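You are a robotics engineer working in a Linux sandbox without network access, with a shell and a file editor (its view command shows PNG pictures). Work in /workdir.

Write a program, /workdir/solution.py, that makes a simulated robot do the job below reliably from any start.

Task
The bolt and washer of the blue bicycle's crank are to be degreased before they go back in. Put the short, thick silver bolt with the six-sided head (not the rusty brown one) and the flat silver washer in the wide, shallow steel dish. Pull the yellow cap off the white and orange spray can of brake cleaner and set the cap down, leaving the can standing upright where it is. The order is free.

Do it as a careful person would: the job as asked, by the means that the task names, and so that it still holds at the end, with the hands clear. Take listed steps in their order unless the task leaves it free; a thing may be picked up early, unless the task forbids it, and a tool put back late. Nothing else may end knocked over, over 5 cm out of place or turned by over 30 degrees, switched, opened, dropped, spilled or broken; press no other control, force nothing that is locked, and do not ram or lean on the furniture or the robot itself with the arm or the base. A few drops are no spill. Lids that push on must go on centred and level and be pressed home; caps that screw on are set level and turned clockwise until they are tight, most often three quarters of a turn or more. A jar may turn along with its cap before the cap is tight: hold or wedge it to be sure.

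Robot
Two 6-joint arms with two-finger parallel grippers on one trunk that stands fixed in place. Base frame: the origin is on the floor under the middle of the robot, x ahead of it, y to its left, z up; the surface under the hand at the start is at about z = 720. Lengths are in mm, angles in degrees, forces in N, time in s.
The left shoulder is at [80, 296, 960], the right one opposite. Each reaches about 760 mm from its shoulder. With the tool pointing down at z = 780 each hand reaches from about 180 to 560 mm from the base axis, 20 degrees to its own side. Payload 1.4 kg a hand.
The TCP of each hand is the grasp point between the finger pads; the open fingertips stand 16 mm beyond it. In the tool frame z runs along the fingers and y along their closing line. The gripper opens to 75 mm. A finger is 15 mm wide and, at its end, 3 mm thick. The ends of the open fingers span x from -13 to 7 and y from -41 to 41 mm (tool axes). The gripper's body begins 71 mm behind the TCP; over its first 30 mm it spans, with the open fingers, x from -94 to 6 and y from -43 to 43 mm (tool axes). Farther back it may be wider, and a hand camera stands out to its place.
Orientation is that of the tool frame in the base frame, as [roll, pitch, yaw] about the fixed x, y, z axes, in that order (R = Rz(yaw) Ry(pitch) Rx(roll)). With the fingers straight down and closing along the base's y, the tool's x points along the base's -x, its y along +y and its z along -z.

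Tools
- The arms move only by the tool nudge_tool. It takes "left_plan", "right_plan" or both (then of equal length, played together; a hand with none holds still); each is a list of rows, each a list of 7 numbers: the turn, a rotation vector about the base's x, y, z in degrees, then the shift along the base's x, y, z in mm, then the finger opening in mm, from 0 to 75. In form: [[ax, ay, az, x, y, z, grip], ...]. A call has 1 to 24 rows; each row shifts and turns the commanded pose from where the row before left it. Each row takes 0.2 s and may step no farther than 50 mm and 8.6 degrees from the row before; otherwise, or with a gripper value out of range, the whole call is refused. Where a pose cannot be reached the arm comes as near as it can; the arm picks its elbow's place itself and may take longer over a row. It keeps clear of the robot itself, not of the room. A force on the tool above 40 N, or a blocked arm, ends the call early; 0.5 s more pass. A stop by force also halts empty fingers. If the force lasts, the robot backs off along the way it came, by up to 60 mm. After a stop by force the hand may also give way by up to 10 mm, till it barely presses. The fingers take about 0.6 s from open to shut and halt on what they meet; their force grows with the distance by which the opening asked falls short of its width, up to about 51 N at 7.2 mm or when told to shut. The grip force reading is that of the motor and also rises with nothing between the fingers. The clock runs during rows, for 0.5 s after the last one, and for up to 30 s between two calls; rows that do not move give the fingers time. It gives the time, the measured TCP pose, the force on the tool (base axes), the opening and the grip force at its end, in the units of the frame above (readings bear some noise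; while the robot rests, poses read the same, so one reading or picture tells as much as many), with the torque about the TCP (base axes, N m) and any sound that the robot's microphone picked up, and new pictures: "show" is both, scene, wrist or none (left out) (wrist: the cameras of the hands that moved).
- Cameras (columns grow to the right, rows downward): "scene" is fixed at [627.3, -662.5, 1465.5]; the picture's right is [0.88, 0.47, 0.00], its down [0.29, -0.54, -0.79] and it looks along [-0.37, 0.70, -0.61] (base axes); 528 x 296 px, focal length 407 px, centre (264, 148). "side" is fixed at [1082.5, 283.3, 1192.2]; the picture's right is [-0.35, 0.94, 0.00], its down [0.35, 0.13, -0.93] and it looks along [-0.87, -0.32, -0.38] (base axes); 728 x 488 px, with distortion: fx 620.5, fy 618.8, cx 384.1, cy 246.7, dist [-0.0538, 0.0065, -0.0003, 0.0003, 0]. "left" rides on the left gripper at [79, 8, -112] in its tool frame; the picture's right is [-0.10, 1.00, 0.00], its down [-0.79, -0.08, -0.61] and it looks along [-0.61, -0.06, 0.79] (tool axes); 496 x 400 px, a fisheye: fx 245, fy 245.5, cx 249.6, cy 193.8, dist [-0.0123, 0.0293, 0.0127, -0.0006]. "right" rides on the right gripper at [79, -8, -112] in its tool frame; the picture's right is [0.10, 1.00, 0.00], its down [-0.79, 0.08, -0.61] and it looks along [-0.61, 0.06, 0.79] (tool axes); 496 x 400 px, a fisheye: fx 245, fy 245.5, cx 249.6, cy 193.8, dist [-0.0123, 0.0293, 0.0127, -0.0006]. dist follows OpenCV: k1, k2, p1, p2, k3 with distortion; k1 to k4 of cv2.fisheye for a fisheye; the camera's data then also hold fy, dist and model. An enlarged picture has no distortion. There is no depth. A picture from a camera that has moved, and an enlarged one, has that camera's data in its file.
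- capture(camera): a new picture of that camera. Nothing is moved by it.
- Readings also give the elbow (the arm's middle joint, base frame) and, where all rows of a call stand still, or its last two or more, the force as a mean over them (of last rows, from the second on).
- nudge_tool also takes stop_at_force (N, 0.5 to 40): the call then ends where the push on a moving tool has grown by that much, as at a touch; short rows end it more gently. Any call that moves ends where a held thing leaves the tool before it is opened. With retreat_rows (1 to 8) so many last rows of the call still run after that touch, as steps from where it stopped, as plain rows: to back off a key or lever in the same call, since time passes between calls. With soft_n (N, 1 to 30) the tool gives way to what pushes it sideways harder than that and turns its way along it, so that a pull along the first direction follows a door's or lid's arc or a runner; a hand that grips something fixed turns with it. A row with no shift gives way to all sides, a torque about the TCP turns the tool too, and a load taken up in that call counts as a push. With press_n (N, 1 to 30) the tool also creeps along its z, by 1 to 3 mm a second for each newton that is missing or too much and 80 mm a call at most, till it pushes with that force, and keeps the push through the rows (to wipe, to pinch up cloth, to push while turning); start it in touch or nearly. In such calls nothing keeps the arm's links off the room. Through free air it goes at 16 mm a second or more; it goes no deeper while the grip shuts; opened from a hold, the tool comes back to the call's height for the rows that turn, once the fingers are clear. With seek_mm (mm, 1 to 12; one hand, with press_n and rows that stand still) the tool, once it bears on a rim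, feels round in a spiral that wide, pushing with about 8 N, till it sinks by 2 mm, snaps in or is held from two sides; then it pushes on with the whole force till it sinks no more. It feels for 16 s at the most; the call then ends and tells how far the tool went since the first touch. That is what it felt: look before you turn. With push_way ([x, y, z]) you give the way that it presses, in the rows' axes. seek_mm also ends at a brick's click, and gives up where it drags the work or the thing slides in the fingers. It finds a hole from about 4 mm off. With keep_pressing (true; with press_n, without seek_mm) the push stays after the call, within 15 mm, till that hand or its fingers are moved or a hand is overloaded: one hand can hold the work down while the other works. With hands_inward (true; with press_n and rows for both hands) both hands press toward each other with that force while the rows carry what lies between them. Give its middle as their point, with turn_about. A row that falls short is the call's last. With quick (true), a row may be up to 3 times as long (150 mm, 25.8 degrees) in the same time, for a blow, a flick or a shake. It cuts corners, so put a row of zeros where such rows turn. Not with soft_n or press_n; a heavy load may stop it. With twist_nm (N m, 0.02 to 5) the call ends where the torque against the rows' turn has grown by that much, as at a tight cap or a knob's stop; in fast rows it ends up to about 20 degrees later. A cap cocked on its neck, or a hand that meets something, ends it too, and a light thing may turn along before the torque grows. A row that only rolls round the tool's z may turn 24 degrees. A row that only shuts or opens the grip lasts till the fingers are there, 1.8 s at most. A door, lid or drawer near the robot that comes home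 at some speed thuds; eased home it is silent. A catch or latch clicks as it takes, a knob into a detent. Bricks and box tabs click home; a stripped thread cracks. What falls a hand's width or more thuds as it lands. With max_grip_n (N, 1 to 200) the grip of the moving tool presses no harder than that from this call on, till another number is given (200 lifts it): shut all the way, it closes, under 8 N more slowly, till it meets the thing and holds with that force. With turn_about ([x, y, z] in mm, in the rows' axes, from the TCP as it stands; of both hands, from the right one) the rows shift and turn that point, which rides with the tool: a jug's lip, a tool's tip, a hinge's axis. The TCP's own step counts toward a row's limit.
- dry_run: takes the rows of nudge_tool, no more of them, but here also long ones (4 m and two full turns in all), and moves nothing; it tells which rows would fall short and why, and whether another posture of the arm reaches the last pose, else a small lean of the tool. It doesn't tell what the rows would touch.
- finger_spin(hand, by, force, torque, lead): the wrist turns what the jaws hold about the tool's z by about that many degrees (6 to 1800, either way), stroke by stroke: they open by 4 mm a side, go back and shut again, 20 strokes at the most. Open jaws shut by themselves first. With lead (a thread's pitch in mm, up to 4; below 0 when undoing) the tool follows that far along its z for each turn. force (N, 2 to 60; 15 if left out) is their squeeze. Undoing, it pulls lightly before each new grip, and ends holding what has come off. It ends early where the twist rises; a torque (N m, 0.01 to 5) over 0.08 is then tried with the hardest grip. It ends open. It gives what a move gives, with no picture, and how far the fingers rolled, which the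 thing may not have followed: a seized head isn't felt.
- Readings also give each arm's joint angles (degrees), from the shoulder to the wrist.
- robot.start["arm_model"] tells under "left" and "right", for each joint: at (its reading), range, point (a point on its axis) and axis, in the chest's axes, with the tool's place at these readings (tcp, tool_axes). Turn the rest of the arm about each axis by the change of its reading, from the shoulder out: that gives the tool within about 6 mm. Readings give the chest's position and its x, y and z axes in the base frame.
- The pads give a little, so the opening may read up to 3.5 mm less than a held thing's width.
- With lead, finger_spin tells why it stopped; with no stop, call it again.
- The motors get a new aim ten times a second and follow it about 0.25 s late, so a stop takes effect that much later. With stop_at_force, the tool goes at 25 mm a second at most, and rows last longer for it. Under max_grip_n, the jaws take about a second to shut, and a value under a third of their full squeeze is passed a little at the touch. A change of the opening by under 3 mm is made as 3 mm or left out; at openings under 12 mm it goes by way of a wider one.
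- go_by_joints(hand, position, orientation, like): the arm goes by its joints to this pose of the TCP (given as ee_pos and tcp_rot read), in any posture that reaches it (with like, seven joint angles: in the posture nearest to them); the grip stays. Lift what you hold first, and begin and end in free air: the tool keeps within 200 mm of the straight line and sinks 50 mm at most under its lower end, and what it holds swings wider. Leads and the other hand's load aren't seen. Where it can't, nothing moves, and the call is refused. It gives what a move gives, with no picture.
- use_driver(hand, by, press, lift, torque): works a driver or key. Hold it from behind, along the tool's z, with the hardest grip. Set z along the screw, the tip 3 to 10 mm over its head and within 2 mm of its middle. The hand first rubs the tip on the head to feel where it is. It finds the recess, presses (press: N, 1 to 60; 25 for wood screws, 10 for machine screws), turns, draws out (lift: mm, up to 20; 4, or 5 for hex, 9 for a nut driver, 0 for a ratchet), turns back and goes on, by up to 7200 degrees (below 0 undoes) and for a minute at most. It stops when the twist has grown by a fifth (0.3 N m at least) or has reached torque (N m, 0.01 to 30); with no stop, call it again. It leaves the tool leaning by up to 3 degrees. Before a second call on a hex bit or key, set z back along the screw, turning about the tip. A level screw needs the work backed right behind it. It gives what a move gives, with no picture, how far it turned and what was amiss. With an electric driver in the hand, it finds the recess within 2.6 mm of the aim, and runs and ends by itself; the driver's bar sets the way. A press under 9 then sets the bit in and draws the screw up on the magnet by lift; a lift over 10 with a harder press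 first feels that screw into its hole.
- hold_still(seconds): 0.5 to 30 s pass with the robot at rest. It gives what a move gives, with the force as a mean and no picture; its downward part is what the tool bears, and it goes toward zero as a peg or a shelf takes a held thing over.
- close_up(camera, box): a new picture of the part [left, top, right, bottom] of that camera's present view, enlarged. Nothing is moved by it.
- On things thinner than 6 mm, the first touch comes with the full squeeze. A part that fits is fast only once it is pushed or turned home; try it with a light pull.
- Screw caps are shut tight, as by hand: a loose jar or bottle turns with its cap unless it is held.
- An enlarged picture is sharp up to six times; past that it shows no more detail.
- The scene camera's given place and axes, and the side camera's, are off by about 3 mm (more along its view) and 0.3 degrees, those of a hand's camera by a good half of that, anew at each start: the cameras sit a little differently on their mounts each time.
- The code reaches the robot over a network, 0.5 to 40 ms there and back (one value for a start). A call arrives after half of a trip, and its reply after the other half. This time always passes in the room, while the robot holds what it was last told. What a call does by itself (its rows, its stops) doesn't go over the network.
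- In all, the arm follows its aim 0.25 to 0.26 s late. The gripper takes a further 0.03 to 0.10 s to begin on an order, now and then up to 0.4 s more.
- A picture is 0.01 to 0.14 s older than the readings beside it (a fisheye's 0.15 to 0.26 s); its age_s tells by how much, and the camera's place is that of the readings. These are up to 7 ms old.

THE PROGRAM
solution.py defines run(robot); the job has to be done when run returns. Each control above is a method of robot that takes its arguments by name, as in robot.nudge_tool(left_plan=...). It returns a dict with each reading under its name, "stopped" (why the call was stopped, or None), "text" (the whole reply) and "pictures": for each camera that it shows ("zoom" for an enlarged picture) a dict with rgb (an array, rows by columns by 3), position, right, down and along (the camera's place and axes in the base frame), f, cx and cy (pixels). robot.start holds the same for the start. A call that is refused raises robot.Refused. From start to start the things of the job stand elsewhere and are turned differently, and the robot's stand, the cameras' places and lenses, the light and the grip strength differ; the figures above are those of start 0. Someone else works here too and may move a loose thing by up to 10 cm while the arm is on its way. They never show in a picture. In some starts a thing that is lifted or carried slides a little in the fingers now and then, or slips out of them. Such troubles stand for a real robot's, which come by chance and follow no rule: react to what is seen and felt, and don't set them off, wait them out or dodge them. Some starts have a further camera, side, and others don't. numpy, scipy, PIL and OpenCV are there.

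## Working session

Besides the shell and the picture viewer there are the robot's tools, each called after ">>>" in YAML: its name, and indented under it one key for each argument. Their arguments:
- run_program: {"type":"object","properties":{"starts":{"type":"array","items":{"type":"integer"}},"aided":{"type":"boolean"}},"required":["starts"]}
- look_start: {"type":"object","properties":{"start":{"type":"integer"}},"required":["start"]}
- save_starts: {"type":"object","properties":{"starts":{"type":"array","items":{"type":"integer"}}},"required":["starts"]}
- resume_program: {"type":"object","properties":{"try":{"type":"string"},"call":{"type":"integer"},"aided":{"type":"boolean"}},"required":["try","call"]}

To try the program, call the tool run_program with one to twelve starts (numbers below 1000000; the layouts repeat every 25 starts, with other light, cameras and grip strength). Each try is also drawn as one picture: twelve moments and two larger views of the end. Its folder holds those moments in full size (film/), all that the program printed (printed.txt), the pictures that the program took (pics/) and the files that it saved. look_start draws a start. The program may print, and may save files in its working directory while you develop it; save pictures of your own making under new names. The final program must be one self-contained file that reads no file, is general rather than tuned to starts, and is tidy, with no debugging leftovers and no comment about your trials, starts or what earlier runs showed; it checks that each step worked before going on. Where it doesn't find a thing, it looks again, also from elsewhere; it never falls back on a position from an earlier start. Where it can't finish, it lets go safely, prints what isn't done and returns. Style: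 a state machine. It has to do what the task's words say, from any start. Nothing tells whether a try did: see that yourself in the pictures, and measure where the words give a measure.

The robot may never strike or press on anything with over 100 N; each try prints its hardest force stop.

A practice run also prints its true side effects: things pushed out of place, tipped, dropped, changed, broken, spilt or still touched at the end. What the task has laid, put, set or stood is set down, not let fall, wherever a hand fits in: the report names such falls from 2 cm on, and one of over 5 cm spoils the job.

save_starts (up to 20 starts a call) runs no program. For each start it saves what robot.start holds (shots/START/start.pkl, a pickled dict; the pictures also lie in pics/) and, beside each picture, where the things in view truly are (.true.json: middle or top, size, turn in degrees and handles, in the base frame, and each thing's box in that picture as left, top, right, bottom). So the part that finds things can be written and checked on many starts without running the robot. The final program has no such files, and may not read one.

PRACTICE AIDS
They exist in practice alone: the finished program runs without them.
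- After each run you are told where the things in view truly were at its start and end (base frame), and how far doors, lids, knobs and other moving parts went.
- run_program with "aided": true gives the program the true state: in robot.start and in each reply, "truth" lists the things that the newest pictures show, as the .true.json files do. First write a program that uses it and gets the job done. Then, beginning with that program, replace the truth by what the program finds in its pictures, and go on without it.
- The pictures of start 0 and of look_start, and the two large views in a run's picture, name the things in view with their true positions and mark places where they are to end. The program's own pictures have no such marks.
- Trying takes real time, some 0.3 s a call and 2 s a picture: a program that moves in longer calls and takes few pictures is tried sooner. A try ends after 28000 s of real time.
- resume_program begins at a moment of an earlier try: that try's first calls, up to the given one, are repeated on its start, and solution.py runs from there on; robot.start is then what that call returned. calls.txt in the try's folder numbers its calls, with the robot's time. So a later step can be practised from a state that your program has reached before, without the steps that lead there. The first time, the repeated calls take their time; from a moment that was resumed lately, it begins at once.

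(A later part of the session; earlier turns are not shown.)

```bash
cd /workdir; ls; wc -l parts/*; cat parts/10_geometry.py parts/20_pictures.py
```

```text
dev
parts
pics
runs
shots
solution.py
start0
v
  107 parts/10_geometry.py
  195 parts/20_pictures.py
  215 parts/30_finding.py
  211 parts/40_arm.py
   70 parts/50_rig.py
  119 parts/55_room.py
  917 total
"""Put the crank bolt and its washer in the steel dish and take the cap off the spray can.

The scene camera gives a top-down map of the speckled work top. Each picture of a hand camera is
laid on that map, which tells where the hand truly is, whatever its joints read. The things are
found by fitting their outlines to the pictures. A state machine (Job) then does the three parts.

Lengths are in mm, angles in degrees. A stance is (x, y, z, heading, tilt): the place of the TCP,
with the fingers leaning by tilt from straight down toward heading and their closing line level.
"""
import copy
import itertools
from dataclasses import dataclass

import cv2
import numpy as np
from scipy import ndimage
from scipy.optimize import least_squares
from scipy.sparse.csgraph import dijkstra
from scipy.spatial.distance import cdist
from scipy.spatial.transform import Rotation

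TABLE = 720.0
WORK_AREA = (190, 780, -420, 460)

CAN_RADIUS, CAP_FOOT, CAP_HEIGHT = 33.0, 130.0, 46.0
DISH_RADIUS, DISH_FLOOR_RADIUS, DISH_HEIGHT, DISH_FLOOR = 74.0, 62.0, 42.0, 2.0
WASHER_RADIUS, WASHER_HOLE, WASHER_HEIGHT = 11.0, 4.2, 2.0
BOLT_HEIGHT = 24.0

OPEN = 75.0
SEEN_TIP = np.array([5.4, 2.4, 16.0])
UP = np.array([0.0, 0.0, 1.0])


class Trouble(Exception):
    """A step did not work out."""


# ---------------------------------------------------------------------------------- geometry

def pose(rotation, position):
    rotation = np.asarray(rotation, float)
    result = np.zeros(rotation.shape[:-2] + (4, 4))
    result[..., :3, :3], result[..., :3, 3], result[..., 3, 3] = rotation, position, 1.0
    return result


def turn(vector):
    return Rotation.from_rotvec(np.array(vector, float), degrees=True).as_matrix()


def turn_between(first, second):
    relative = second[..., :3, :3] @ np.swapaxes(first[..., :3, :3], -1, -2)
    return Rotation.from_matrix(relative).as_rotvec(degrees=True)


def moved(base, change):
    """The pose turned about its own place by change[:3] and shifted by change[3:]."""
    return pose(turn(change[:3]) @ base[:3, :3], base[:3, 3] + change[3:])


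def carry(frame, points):
    return points @ np.swapaxes(frame[..., :3, :3], -1, -2) + frame[..., None, :3, 3]


def stance_pose(stance):
    stance = np.asarray(stance, float)
    heading, tilt = np.radians(stance[..., 3]), np.radians(stance[..., 4])
    ahead = np.stack([np.cos(heading), np.sin(heading), 0 * heading], -1)
    down = np.array([0.0, 0.0, -1.0])
    sin, cos = np.sin(tilt)[..., None], np.cos(tilt)[..., None]
    x_axis, z_axis = sin * down - cos * ahead, sin * ahead + cos * down
    return pose(np.stack([x_axis, np.cross(z_axis, x_axis), z_axis], -1), stance[..., :3])


def pose_stance(frame):
    heading = np.arctan2(-frame[0, 1], frame[1, 1])
    ahead = frame[0, 2] * np.cos(heading) + frame[1, 2] * np.sin(heading)
    return np.r_[frame[:3, 3], np.degrees([heading, np.arctan2(ahead, -frame[2, 2])])]


def shifted(stance, ahead=0.0, aside=0.0, up=0.0):
    """The stance moved along its heading, to the left of it and upward."""
    result = np.array(stance, float)
    heading = np.radians(result[..., 3])
    result[..., 0] += ahead * np.cos(heading) - aside * np.sin(heading)
    result[..., 1] += ahead * np.sin(heading) + aside * np.cos(heading)
    result[..., 2] += up
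    return result


def circle(radius, count):
    angles = np.linspace(0, 2 * np.pi, count, endpoint=False)
    return radius * np.column_stack([np.cos(angles), np.sin(angles), 0 * angles])


def grid(area, step, z=TABLE):
    xs, ys = np.arange(area[0], area[1], step), np.arange(area[2], area[3], step)
    points = np.empty((len(xs), len(ys), 3), np.float32)
    points[..., 0], points[..., 1], points[..., 2] = xs[:, None], ys[None], z
    return points


def around(centre, reach):
    return centre[0] - reach, centre[0] + reach, centre[1] - reach, centre[1] + reach


# ---------------------------------------------------------------------------------- pictures

def blur(image, sigma):
    return cv2.GaussianBlur(image, (0, 0), sigma)


def log_grey(rgb):
    return np.log(cv2.cvtColor(rgb, cv2.COLOR_RGB2GRAY).astype(np.float32) + 12)


class View:
    """A picture with its camera's lens and pose; free marks the pixels that no finger hides."""

    def __init__(self, picture):
        self.rgb = np.ascontiguousarray(picture["rgb"][..., :3], np.uint8)
        self.size = np.array(self.rgb.shape[1::-1])
        self.focal = np.array([picture["f"], picture.get("fy", picture["f"])], float)
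        self.centre = np.array([picture["cx"], picture["cy"]], float)
        self.fisheye = picture["dist"] if picture.get("model") == "fisheye" else None
        axes = np.column_stack([picture["right"], picture["down"], picture["along"]])
        self.pose = pose(Rotation.from_matrix(axes).as_matrix(), picture["position"])
        self.located = False
        self.free = np.ones(self.rgb.shape[:2], np.uint8)
        if self.fisheye is not None:
            self.free = cv2.circle(0 * self.free, self.centre.astype(int).tolist(), 255, 1, -1)

    @property
    def place(self):
        return self.pose[:3, 3]

    def project(self, points):
        local = (points - self.place) @ self.pose[:3, :3]
        if self.fisheye is None:
            scale = 1 / np.maximum(local[..., 2], 1.0)
        else:
            radius = np.hypot(local[..., 0], local[..., 1]) + 1e-6
            angle = np.arctan2(radius, local[..., 2])
            scale = angle * np.polyval([*self.fisheye[3::-1], 1.0], angle ** 2) / radius
        return local[..., :2] * scale[..., None] * self.focal + self.centre

    def sees(self, pixels):
        inside = np.all((pixels > 1) & (pixels < self.size - 2), -1)
        index = np.clip(pixels, 0, self.size - 1).astype(int)
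        return inside & (self.free[index[..., 1], index[..., 0]] > 0)

    def shows(self, point, radius):
        return self.sees(self.project(point + circle(radius, 8))).mean() >= 0.5

    def sample(self, image, points):
        """The image's values at a two-dimensional array of points, and which of them are seen."""
        pixels = self.project(points).astype(np.float32)
        return cv2.remap(image, pixels, None, cv2.INTER_LINEAR), self.sees(pixels)

    def recast(self, points, change):
        """Where the rays to these points would meet the top if the camera were moved by change."""
        rays, place = (points - self.place) @ turn(change[:3]).T, self.place + change[3:]
        return place + rays * (TABLE - place[2]) / rays[:, 2:]

    def pixel_size(self, points):
        return np.linalg.norm(points - self.place, axis=-1) / self.focal[0]

    def hide(self, parts, border):
        """Mark the convex bodies as hiding what lies behind them."""
        hidden = np.zeros_like(self.free)
        for points in parts:
            pixels = np.clip(self.project(points), -5000, 5000).astype(np.int32)
            cv2.fillConvexPoly(hidden, cv2.convexHull(pixels), 1)
        self.free[cv2.dilate(hidden, np.ones((2 * border + 1,) * 2, np.uint8)) > 0] = 0


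def tile_boxes(view, points, zoom):
    """Boxes of a view that, enlarged by zoom, cover these points."""
    pixels = view.project(points)
    pixels = pixels[view.sees(pixels)]
    size = (view.size if view.fisheye is None else np.full(2, view.size[0])) / zoom
    boxes = []
    while len(pixels):
        top = pixels[:, 1].min()
        band = pixels[:, 1] < top + 0.85 * size[1]
        left = pixels[band, 0].min()
        corner = np.clip([left, top] - 0.05 * size, 0, view.size - size)
        boxes.append(np.r_[corner, corner + size].astype(int).tolist())
        pixels = pixels[~(band & (pixels[:, 0] < left + 0.85 * size[0]))]
    return boxes


class TableMap:
    """The work top's speckle seen from above, at one pixel to the millimetre."""

    AREA = (150, 900, -600, 600)
    PASSES = ((2, 15, 30, 12, 5.0), (2, 12, 7, 10, 2.5), (1, 18, 5, 18, 1.0))

    def __init__(self, tiles):
        self.points = grid(self.AREA, 1)
        self.speckle = np.zeros(self.points.shape[:2], np.float32)
        self.known = np.zeros(self.speckle.shape, bool)
        for tile in tiles:
            speckle, seen = self.flatten(tile, 1)
            self.speckle[seen & ~self.known] = speckle[seen & ~self.known]
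            self.known |= seen
        self.layers = [(self.speckle.copy(), self.known.copy())]
        self.level = np.zeros(self.speckle.shape, np.float32)

    def flatten(self, view, step):
        points = self.points[::step, ::step]
        grey, seen = view.sample(log_grey(view.rgb), points)
        distance = np.linalg.norm(points - view.place, axis=-1)
        seen &= distance ** 2 / (view.place[2] - TABLE) / view.focal[0] < 5
        weight = seen.astype(np.float32)
        fine, coarse = (blur(grey * weight, size / step) / (blur(weight, size / step) + 1e-4)
                        for size in (1.5, 9.0))
        return np.tanh((fine - coarse) / 0.12) * weight, seen

    def add(self, view):
        """Take in a located view. Where two views agree, they show the top itself."""
        speckle, seen = self.flatten(view, 1)
        fresh = seen & (self.level < 0.5) & (~self.known | (len(self.layers) > 1))
        self.speckle[fresh] = speckle[fresh]
        self.known |= seen
        for other, other_seen in self.layers:
            energy = blur(speckle ** 2, 7) * blur(other ** 2, 7)
            agreement = blur(speckle * other, 7) / np.sqrt(energy + 1e-6) * (seen & other_seen)
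            better = agreement > np.maximum(self.level, 0.5)
            self.speckle[better] = (speckle[better] + other[better]) / 2
            self.level = np.maximum(self.level, agreement)
        self.layers.append((speckle, seen))

    def match(self, view, step, half, search, stride):
        """Pairs of points: where patches of the view seem to lie, and where the map has them."""
        speckle, seen = self.flatten(view, step)
        reference, known = self.speckle[::step, ::step], self.known[::step, ::step]
        usable = (cv2.blur(seen.astype(np.float32), (2 * half + 1,) * 2) > 0.8) & known
        wide, pairs = half + search, []
        for i, j in itertools.product(*(range(wide, n - wide, stride) for n in speckle.shape)):
            if not usable[i, j]:
                continue
            fit = cv2.matchTemplate(reference[i - wide:i + wide + 1, j - wide:j + wide + 1],
                                    speckle[i - half:i + half + 1, j - half:j + half + 1],
                                    cv2.TM_CCOEFF_NORMED)
            _, best, _, (b, a) = cv2.minMaxLoc(fit)
            if best > 0.4 and 0 < a < 2 * search and 0 < b < 2 * search:
                offset = [a + peak_offset(*fit[a - 1:a + 2, b]), b + peak_offset(*fit[a, b - 1:b + 2])]
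                seeming = self.points[i * step, j * step]
                pairs.append([seeming, seeming + step * np.r_[np.array(offset) - search, 0]])
        return np.array(pairs, float).reshape(-1, 2, 3)

    def locate(self, view, roughly_known):
        """Correct the view's pose so that its picture lies on the map; tell whether that worked."""
        trial = copy.copy(view)
        for step, half, search, stride, tolerance in self.PASSES[roughly_known:]:
            pairs = self.match(trial, step, half, search, stride)
            if len(pairs) < 12:
                return False
            _, good = cv2.findHomography(pairs[:, 0, :2], pairs[:, 1, :2], cv2.RANSAC, tolerance)
            if good is None or good.sum() < 12:
                return False
            pairs = pairs[good.ravel() > 0]

            def misfit(change):
                hits = trial.recast(pairs[:, 0], change)
                return np.r_[(hits - pairs[:, 1])[:, :2].ravel(), 0.02 * change]

            fit = least_squares(misfit, np.zeros(6), loss="soft_l1", f_scale=tolerance / 3)
            trial.pose = moved(trial.pose, fit.x)
        doubt = np.sqrt(np.diag(np.linalg.inv(fit.jac.T @ fit.jac)))
        if len(pairs) < 20 or doubt[:3].max() > 1.0:
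            return False
        view.pose = trial.pose
        return True

    def scene_error(self, scene, views):
        """The turn of the scene camera that makes its map agree best with located views."""
        matches = [self.match(view, *self.PASSES[-1][:4]) for view in views]
        matches = [pairs[np.linalg.norm(pairs[:, 0] - pairs[:, 1], axis=1) < 1.5] for pairs in matches]

        def misfit(changes):
            back = np.r_[-changes[:3], 0, 0, 0]
            gaps = [scene.recast(view.recast(pairs[:, 0], change), back) - pairs[:, 1]
                    for view, pairs, change in zip(views, matches, changes[3:].reshape(-1, 6))]
            return np.r_[np.vstack(gaps)[:, :2].ravel(), changes[:3]]

        fit = least_squares(misfit, np.zeros(3 + 6 * len(views)), loss="soft_l1", f_scale=0.5)
        return np.r_[fit.x[:3], 0, 0, 0]

    def share_level(self, centres, radius):
        """Which share of the discs around these places is known to be the top itself."""
        share = cv2.blur((self.level > 0.5).astype(np.float32), (int(2 * radius) + 1,) * 2)
        index = np.atleast_2d(centres)[:, :2] - [self.AREA[0], self.AREA[2]]
        return ndimage.map_coordinates(share, index.T, order=0)


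def peak_offset(before, peak, after):
    return 0.5 * (before - after) / (before - 2 * peak + after - 1e-9)
```

```bash
cd /workdir; cat parts/30_finding.py parts/40_arm.py
```

```text
# ---------------------------------------------------------------------------------- finding things

@dataclass(frozen=True)
class Shape:
    """A thing made of coaxial cylinders (from, to, radius) about its middle.

    rings are further circles (along the axis, radius) that show as edges. lies lists the ways
    in which it can rest, as (height of the middle, rise of the axis). marks are level circles
    (height, radius) to look for all over the top. grain is the mm per pixel at which it is fitted.
    """
    name: str
    solids: tuple
    rings: tuple
    lies: tuple
    marks: tuple
    grain: float
    least_fit: float

    @property
    def size(self):
        circles = [(z, r) for low, high, r in self.solids for z in (low, high)] + list(self.rings)
        return max(np.hypot(z, r) for z, r in circles)

    def axes(self):
        for height, rise in self.lies:
            for heading in [0] if abs(rise) == 90 else range(0, 360, 15):
                yield height, turn([0, 0, heading]) @ turn([0, 90 - rise, 0])

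    def edges(self, eye):
        """Short lines along the edges that are seen from eye, all in the thing's own frame."""
        lines, spacing = [], 2 * self.grain
        bearing, distance = np.arctan2(eye[1], eye[0]), np.hypot(*eye[:2])
        for z, radius in [(z, r) for low, high, r in self.solids for z in (low, high)] + list(self.rings):
            ring = circle(radius, int(2 * np.pi * radius / spacing)) + (0, 0, z)
            lines.append(np.stack([ring, np.roll(ring, 1, 0)], 1))
        for (low, high, radius), side in itertools.product(self.solids, (-1, 1)):
            if distance > radius:
                angle = bearing + side * np.arccos(radius / distance)
                heights = np.linspace(low, high, int((high - low) / spacing) + 2)
                flank = np.outer(heights, [0, 0, 1]) + radius * np.array([np.cos(angle), np.sin(angle), 0])
                lines.append(np.stack([flank[:-1], flank[1:]], 1))
        lines = np.vstack(lines)
        middles = lines.mean(1)
        ways = unit(eye - middles)
        sight = middles + np.linspace(0.01, 1.4, 60)[:, None, None] ** 2 * self.size * ways
        radial, hidden = np.hypot(sight[..., 0], sight[..., 1]), np.zeros(len(lines), bool)
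        for low, high, radius in self.solids:
            hidden |= ((sight[..., 2] > low) & (sight[..., 2] < high) & (radial < radius - 0.2)).any(0)
        return lines[~hidden]


WASHER = Shape("washer", (), ((0.8, WASHER_RADIUS), (0.8, WASHER_HOLE)), ((1.0, 90),),
               ((2.0, WASHER_RADIUS), (2.0, WASHER_HOLE)), 0.4, 0.66)
BOLT = Shape("bolt", ((-15.0, -1.0, 4.0), (-1.0, 1.0, 9.5), (1.0, 9.0, 7.5)), (),
             ((15.0, 90), (9.0, -90), (9.3, 21), (9.4, -14)), ((24.0, 7.5), (15.0, 9.5)), 0.45, 0.47)
DISH = Shape("dish", (), ((0.0, DISH_RADIUS),), ((DISH_HEIGHT, 90),), ((DISH_HEIGHT, DISH_RADIUS),), 1.0, 0.4)
CAN = Shape("can", ((-85.0, 45.0, CAN_RADIUS), (45.0, 86.0, CAN_RADIUS)), (), ((88.0, 90),), (), 0.9, 0.3)


@dataclass
class Found:
    place: np.ndarray
    axis: np.ndarray
    fit: float


def unit(vectors):
    return vectors / np.linalg.norm(vectors, axis=-1, keepdims=True)


def edge_field(rgb, seen, floor):
    """Each pixel's edge as a doubled direction, of length one where the edge is distinct."""
    image = blur(np.log(rgb.astype(np.float32) + 12), 1.0)
    down, right = (cv2.Sobel(image, cv2.CV_32F, *order, scale=1 / 8) for order in ((0, 1), (1, 0)))
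    field = np.dstack([(down ** 2 - right ** 2).mean(2), 2 * (down * right).mean(2)])
    strength = (down ** 2 + right ** 2).mean(2)
    usable = cv2.erode(seen.astype(np.uint8), np.ones((5, 5), np.uint8))
    return field * (usable / (strength + floor ** 2))[..., None]


def stencil(lines, half):
    """What edge_field shows of these lines, which are in pixels from the stencil's middle."""
    way = (lines[:, 1] - lines[:, 0]) @ [1, 1j]
    doubled = -way ** 2 / (abs(way) + 1e-9) / abs(way).sum()
    result, places = np.zeros((2 * half + 1,) * 2, complex), lines.mean(1) + half
    for corner in itertools.product((0, 1), repeat=2):
        index = np.floor(places).astype(int) + corner
        np.add.at(result, tuple(np.clip(index, 0, 2 * half).T), doubled * (1 - abs(index - places)).prod(1))
    return np.dstack([result.real, result.imag]).astype(np.float32)


def outline_fits(view, shape, near, places):
    """How well the shape's outline fits the view, for each way it can lie and each of the places."""
    middle = np.r_[near[:2], TABLE + shape.lies[0][0]]
    sight = middle - view.place
    first = unit(np.cross(sight, [0.1, 1.0, 0.0]))
    across = np.array([first, np.cross(unit(sight), first)])

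    def flat(points):
        rays = points - view.place
        return rays @ across.T * (sight @ sight / (rays @ sight))[..., None] / shape.grain

    shifts = flat(places + (0, 0, shape.lies[0][0]))
    half = int(1.25 * shape.size / shape.grain) + int(8 / shape.grain)
    reach = int(abs(shifts).max()) + 2
    steps = np.arange(-half - reach, half + reach + 1) * shape.grain
    points = middle + steps[:, None, None] * across[0] + steps[None, :, None] * across[1]
    excess = shape.grain / view.pixel_size(middle)
    field = edge_field(*view.sample(blur(view.rgb, 0.5 * excess) if excess > 1.3 else view.rgb, points), 0.02)
    index = (shifts[..., ::-1] + reach).astype(np.float32)
    fits = []
    for height, rotation in shape.axes():
        centre = np.r_[near[:2], TABLE + height]
        lines = flat(shape.edges((view.place - centre) @ rotation) @ rotation.T + centre)
        fit = cv2.matchTemplate(field, stencil(lines, half), cv2.TM_CCORR)
        fits.append(cv2.remap(fit, index, None, cv2.INTER_LINEAR))
    return np.array(fits)


def fit_shape(views, shape, near, reach, votes, places=None):
    """The shape's best fit within reach of a place, as the mean of the votes best views."""
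    middle = np.r_[near[:2], TABLE + shape.lies[0][0]]
    views = [view for view in views if view.shows(middle, shape.size / 2)]
    views = sorted(views, key=lambda view: view.pixel_size(middle))[:2 * votes + 1]
    if not views:
        return Found(middle, UP, 0.0)
    places = grid(around(near, reach), shape.grain) if places is None else places
    fits = np.sort([outline_fits(view, shape, near, places) for view in views], 0)[-votes:].mean(0)
    way, i, j = np.unravel_index(fits.argmax(), fits.shape)
    height, rotation = list(shape.axes())[way]
    return Found(places[i, j] + (0, 0, height), rotation[:, 2], float(fits.max()))


def peaks(score, places, count, apart):
    score, found = score.copy(), []
    for _ in range(count):
        found.append(places[np.unravel_index(score.argmax(), score.shape)])
        score[np.linalg.norm(places - found[-1], axis=-1) < apart] = -np.inf
    return found


def mark_scores(views, shape, area, votes):
    """All over the area, how well the shape's level circles show in the views."""
    step = 2 * shape.grain
    coarse, scores = grid(area, step)[::10, ::10], []
    for view in views:
        score = np.zeros(grid(area, step).shape[:2], np.float32)
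        rows, columns = np.nonzero(view.sees(view.project(coarse)))
        if len(rows):
            part = np.s_[max(rows.min() - 2, 0) * 10:(rows.max() + 3) * 10,
                         max(columns.min() - 2, 0) * 10:(columns.max() + 3) * 10]
            for height, radius in shape.marks:
                field = edge_field(*view.sample(view.rgb, grid(area, step, TABLE + height)[part]), 0.02)
                ring, half = circle(radius / step, 200)[:, :2], int(radius / step) + 2
                field = np.pad(field, ((half, half), (half, half), (0, 0)))
                kernel = stencil(np.stack([ring, np.roll(ring, 1, 0)], 1), half)
                score[part] += cv2.matchTemplate(field, kernel, cv2.TM_CCORR) / len(shape.marks)
        scores.append(ndimage.maximum_filter(score, 3))
    return np.sort(scores, 0)[-votes:].mean(0), grid(area, step)


def yellow(rgb):
    red, green, blue = np.moveaxis(rgb.astype(np.float32) + 1, -1, 0)
    return ((blue < 0.55 * green) & (green > 0.58 * red) & (green < 1.1 * red) & (red > 50)).astype(np.float32)


def cap_scores(views, area, foot, votes):
    """All over the area, how much of a cap with its foot at this height would be yellow."""
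    places, scores = grid(area, 4), []
    samples = np.vstack([circle(26, 8) + (0, 0, foot + z) for z in (6, 22, 38)])
    for view in views:
        mask = yellow(view.rgb)
        values, seen = np.moveaxis([view.sample(mask, places + sample) for sample in samples], 1, 0)
        scores.append((values * seen).mean(0))
    return np.sort(scores, 0)[-votes:].mean(0), places


def search(views, shape, area, votes, allowed=None):
    """The best fit of the shape in the area, or None if nothing there looks like it."""
    if not views:
        return None
    if shape is CAN:
        scores, places = cap_scores(views, area, CAP_FOOT, votes + 1)
    else:
        scores, places = mark_scores(views, shape, area, votes)
    if allowed:
        scores[~allowed(places)] = 0
    reach = 16 * shape.grain
    best = max((fit_shape(views, shape, place, reach, votes) for place in peaks(scores, places, 5, shape.size)),
               key=lambda found: found.fit)
    best = fit_shape(views, shape, best.place, reach / 2, votes)
    trace("search", shape.name, best, len(views), votes)  #DBG
    return best if best.fit >= shape.least_fit else None


def mount_error(views, mount, opening):
    """How far the hand's camera sits from its given place, by where it sees the fingertips.

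    The views have their poses in the tool frame and show different backgrounds.
    """
    half, tips = opening / 2 + SEEN_TIP[1], []
    for side in (-1, 1):
        points = grid((-4, 16, side * half - 9, side * half + 9), 0.1, SEEN_TIP[2])
        grey = blur(np.max([view.sample(log_grey(view.rgb), points)[0] for view in views], 0), 1.5)
        labels = ndimage.label(grey < (np.percentile(grey[:15], 10) + np.percentile(grey, 60)) / 2)[0]
        finger = labels == np.bincount(labels[0], labels[0] > 0).argmax()
        last = np.nonzero(finger.sum(1) >= 12)[0].max(initial=0)
        if last < 20 or not 25 < finger[last - 10].sum() < 52:
            return np.zeros(3)
        tips.append((points[last, 0, 0], points[last - 10][finger[last - 10], 1].mean(), SEEN_TIP[2]))
    scale = (tips[1][1] - tips[0][1]) / (2 * half)
    error = SEEN_TIP * (1, 0, 1) - (np.mean(tips, 0) - mount[:3, 3]) / scale - mount[:3, 3]
    return error if np.linalg.norm(error) < 8 else np.zeros(3)


# ---------------------------------------------------------------------------------- the arms

FINGER_PROFILE = ((16, -5, 3), (8, -12, 5), (-2, -21, 7), (-13, -31, 12), (-25, -42, 18),
                  (-36, -55, 23), (-45, -72, 28), (-52, -94, 29))
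HAND_BALLS = np.array(
    [(x, y, z, 0) for x in np.linspace(-94, 7, 7) for y in np.linspace(-45, 45, 7) for z in (-55, -82)]
    + [(-88, 0, -98, 16), (-44, 0, -95, 32), (-44, 0, -120, 32), (88, 0, -120, 19)]
    + [(x, 0, -121, 8) for x in (0, 20, 40, 60)], float)


def finger_points(opening, side):
    """Points on one finger in the tool frame; its profile gives (z, least x, thickness)."""
    return np.array([(x, side * (opening / 2 + y), z) for z, least, thick in FINGER_PROFILE
                     for x in np.linspace(least, 7, int((7 - least) / 14) + 2) for y in (0, thick)])


def hand_parts(opening):
    palm = HAND_BALLS[HAND_BALLS[:, 3] == 0, :3]
    stem = np.vstack([circle(32, 12) + (-44, 0, z) for z in (-82, -100, -130, -160)])
    fingers = [finger_points(opening, side) for side in (-1, 1)]
    return [palm, stem] + [f[f[:, 2] >= -13] for f in fingers] + [f[f[:, 2] <= -13] for f in fingers]


def hand_balls(opening):
    """Balls (x, y, z, radius) that hold the hand, the fingers last, in the tool frame."""
    fingers = np.vstack([finger_points(opening, side) for side in (-1, 1)])
    return np.vstack([HAND_BALLS, np.pad(fingers, ((0, 0), (0, 1)))])


def pinching(point, heading, tilt, depth):
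    """Stances in which the lowest depth mm of the fingers stand on either side of a point."""
    x, z = np.mgrid[-21:6.6:0.25, -2:16.1:0.25]
    blade = x >= np.interp(z, *np.array(FINGER_PROFILE)[::-1, :2].T)
    sin, cos = (f(np.radians(tilt))[:, None] for f in (np.sin, np.cos))
    ahead, up = z[blade] * sin - x[blade] * cos, -z[blade] * cos - x[blade] * sin
    low = up < up.min(1, keepdims=True) + depth
    stances = np.column_stack([np.tile(point, (len(tilt), 1)), heading, tilt])
    return shifted(stances, ahead=-(ahead * low).sum(1) / low.sum(1), up=-up.min(1))


class Kinematics:
    """A six-joint arm: a turntable, three pitch joints, then the wrist's yaw and roll."""

    JOINTS = [0, 1, 3, 4, 5, 6]
    SQUARE = np.array([0.0, 0.0, 90.0, 0.0, 90.0, 0.0])

    def __init__(self, model, chest):
        self.at = np.array(model["at"])[self.JOINTS]
        self.limits = np.array(model["range"])[self.JOINTS]
        self.pivots = np.array(model["point"])[self.JOINTS] + chest
        self.axes = np.array(model["axis"])[self.JOINTS]
        self.tool = pose(Rotation.from_matrix(np.array(model["tool_axes"]).T).as_matrix(),
                         np.array(model["tcp"]) + chest)
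        links = self.links(self.SQUARE[None])[:, 0]
        pivots = np.array([carry(link, pivot[None])[0] for link, pivot in zip(links, self.pivots)])
        axes = np.einsum("nij,nj->ni", links[:, :3, :3], self.axes)
        flat = pivots[:, 0] + 1j * pivots[:, 2]
        self.base = pivots[0, :2]
        self.shoulder = flat[1] - self.base[0]
        self.upper, self.fore = flat[2] - flat[1], flat[3] - flat[2]
        self.wrist_length = pivots[4, 0] - pivots[3, 0]
        self.wrist = carry(np.linalg.inv(links[5] @ self.tool), np.r_[pivots[4, :2], pivots[5, 2]][None])
        self.signs = np.sign([axes[0, 2], axes[1, 1], axes[2, 1], axes[3, 1], axes[4, 2], axes[5, 0]])

    def links(self, joints):
        frame, frames = np.eye(4), []
        for pivot, axis, change in zip(self.pivots, self.axes, (joints - self.at).T):
            rotation = turn(change[:, None] * axis)
            frame = frame @ pose(rotation, pivot - rotation @ pivot)
            frames.append(frame)
        return np.array(frames)

    def forward(self, joints):
        return self.links(joints)[5] @ self.tool

    def inverse(self, frames):
        """The joints for these tool poses, the mm of reach to spare, and balls that hold the arm."""
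        wrist = carry(frames, self.wrist)[:, 0]
        outward = wrist[:, 0] - self.base[0] + 1j * (wrist[:, 1] - self.base[1])
        swing = np.angle(outward)
        local = np.swapaxes(turn(np.outer(np.degrees(swing), [0, 0, 1])), 1, 2) @ frames[:, :3, :3]
        pitch, yaw = np.arctan2(-local[:, 2, 2], local[:, 0, 2]), np.arcsin(np.clip(local[:, 1, 2], -1, 1))
        roll = np.arctan2(local[:, 1, 0], local[:, 1, 1])
        forward = np.exp(-1j * pitch)
        hand = abs(outward) + 1j * wrist[:, 2]
        span = hand - self.wrist_length * forward - self.shoulder
        upper, fore = abs(self.upper), abs(self.fore)
        cosine = (upper ** 2 + abs(span) ** 2 - fore ** 2) / (2 * upper * abs(span))
        elbow = upper * np.exp(1j * (np.angle(span) + np.arccos(np.clip(cosine, -1, 1))))
        first, second = -np.angle(elbow / self.upper), -np.angle((span - elbow) / self.fore)
        angles = np.column_stack([swing, first, second - first, pitch - second, yaw, roll])
        middles = [hand, hand + 45j * forward, hand - self.wrist_length * forward / 2]
        middles += [self.shoulder + elbow + share * (span - elbow) for share in (1, 0.8, 0.6, 0.4, 0.2, 0)]
        middles = np.column_stack(middles)
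        level = middles.real * np.exp(1j * swing)[:, None]
        radii = np.broadcast_to([38.0, 44.0, 42.0, 50.0] + [42.0] * 5, level.shape)
        balls = np.stack([level.real + self.base[0], level.imag + self.base[1], middles.imag, radii], -1)
        return self.SQUARE + self.signs * np.degrees(angles), upper + fore - abs(span), balls


class Arm:
    """One arm: its readings, what the pictures tell of their error, and its moves."""

    PRIOR = np.r_[[3.0] * 6, [0.4] * 3, 6.0, 6.0, 1.5]
    PIVOT = pose(np.eye(3), [450.0, 0.0, TABLE])

    def __init__(self, rig, name):
        start = rig.robot.start
        self.rig, self.name, self.side = rig, name, 1 if name == "left" else -1
        self.model = Kinematics(start["arm_model"][name], np.array(start["chest position"]))
        self.mount = np.linalg.inv(self.reading) @ View(start["pictures"][name]).pose
        self.offsets, self.frame = np.zeros(6), np.eye(4)
        self.sightings = []
        self.grip = OPEN
        self.load = np.zeros((0, 4))

    @property
    def reading(self):
        angles = self.rig.state[self.name + "_tcp_rot"]
        return pose(Rotation.from_euler("xyz", angles, degrees=True).as_matrix(),
                    self.rig.state[self.name + "_ee_pos"])

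    @property
    def width(self):
        return self.rig.state[self.name + "_gripper_width"]

    @property
    def joints(self):
        return self.model.inverse(self.reading[None])[0][0]

    @property
    def pose(self):
        return self.frame @ self.model.forward(self.joints[None] + self.offsets)[0]

    @property
    def stance(self):
        return pose_stance(self.pose)

    def learn(self, true_pose):
        """Fit the joints' offsets to all sightings, and make the newest one hold exactly."""
        self.sightings.append((self.joints, true_pose))
        joints, seen = (np.array(column) for column in zip(*self.sightings))

        def misfit(errors):
            frame = moved(self.PIVOT, errors[6:]) @ np.linalg.inv(self.PIVOT)
            expected = frame @ self.model.forward(joints + errors[:6])
            return np.r_[(expected - seen)[:, :3, 3].ravel(), 4 * turn_between(seen, expected).ravel(),
                         errors / self.PRIOR]

        self.offsets = least_squares(misfit, np.r_[self.offsets, np.zeros(6)], loss="soft_l1").x[:6]
        self.frame = true_pose @ np.linalg.inv(self.model.forward(joints[-1:] + self.offsets)[0])

    def solve(self, frames):
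        """For true poses: the joints to ask for, how far they are from any limit, the arm's balls."""
        joints, reach, balls = self.model.inverse(np.linalg.inv(self.frame) @ frames)
        joints = joints - self.offsets
        spare = np.minimum(joints - self.model.limits[:, 0], self.model.limits[:, 1] - joints).min(1)
        balls[..., :3] = carry(self.frame, balls[..., :3])
        return joints, np.minimum(spare, reach / 2), balls

    def balls(self, frames, opening):
        """Balls that hold the arm, the hand and its load at these poses, and the joints' leeway."""
        _, leeway, arm = self.solve(frames)
        hand = np.vstack([hand_balls(opening), self.load])
        radii = np.broadcast_to(hand[:, 3:], (len(frames), len(hand), 1))
        return np.concatenate([arm, np.dstack([carry(frames, hand[:, :3]), radii])], 1), leeway

    def rows(self, stances, step=30.0):
        """Rows that lead from where the hand is through these stances."""
        frames = self.model.forward(self.solve(stance_pose(np.atleast_2d(stances)))[0])
        last, rows = self.model.forward(self.joints[None])[0], []
        for frame in frames:
            change = np.r_[turn_between(last, frame), frame[:3, 3] - last[:3, 3]]
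            count = int(max(np.linalg.norm(change[:3]) / 7, np.linalg.norm(change[3:]) / step)) + 1
            rows += [np.r_[change / count, self.grip].tolist()] * count
            last = frame
        return rows

    def still(self, count):
        return [[0.0] * 6 + [float(self.grip)]] * count

    def play(self, rows, **options):
        for first in range(0, len(rows), 24):
            stopped = self.rig.nudge(**{self.name + "_plan": rows[first:first + 24]}, **options)
            if stopped:
                raise Trouble(f"the {self.name} hand was stopped: {stopped}")

    def move(self, stances, step=30.0):
        self.play(self.rows(stances, step) + self.still(1))

    def shift(self, vector, count, **options):
        """Shift the commanded pose by a vector of the map, in so many rows."""
        step = self.frame[:3, :3].T @ vector / count
        self.play([[0.0, 0.0, 0.0, *step.tolist(), float(self.grip)]] * count + self.still(1), **options)

    def settle(self, stance, tolerance=1.0):
        """Go to the stance, and add what the joints' friction leaves undone."""
        goal = stance_pose(stance)
        for _ in range(5):
            here = self.pose
            trace("settle", self.name, here[:3, 3] - goal[:3, 3], turn_between(goal, here))  #DBG
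            if (np.linalg.norm(here[:3, 3] - goal[:3, 3]) < tolerance
                    and np.linalg.norm(turn_between(goal, here)) < 0.8 * tolerance):
                return
            self.move(stance, 12.0)

    def set_grip(self, opening, force=200):
        self.grip = opening
        self.play(self.still(3), max_grip_n=force)
```

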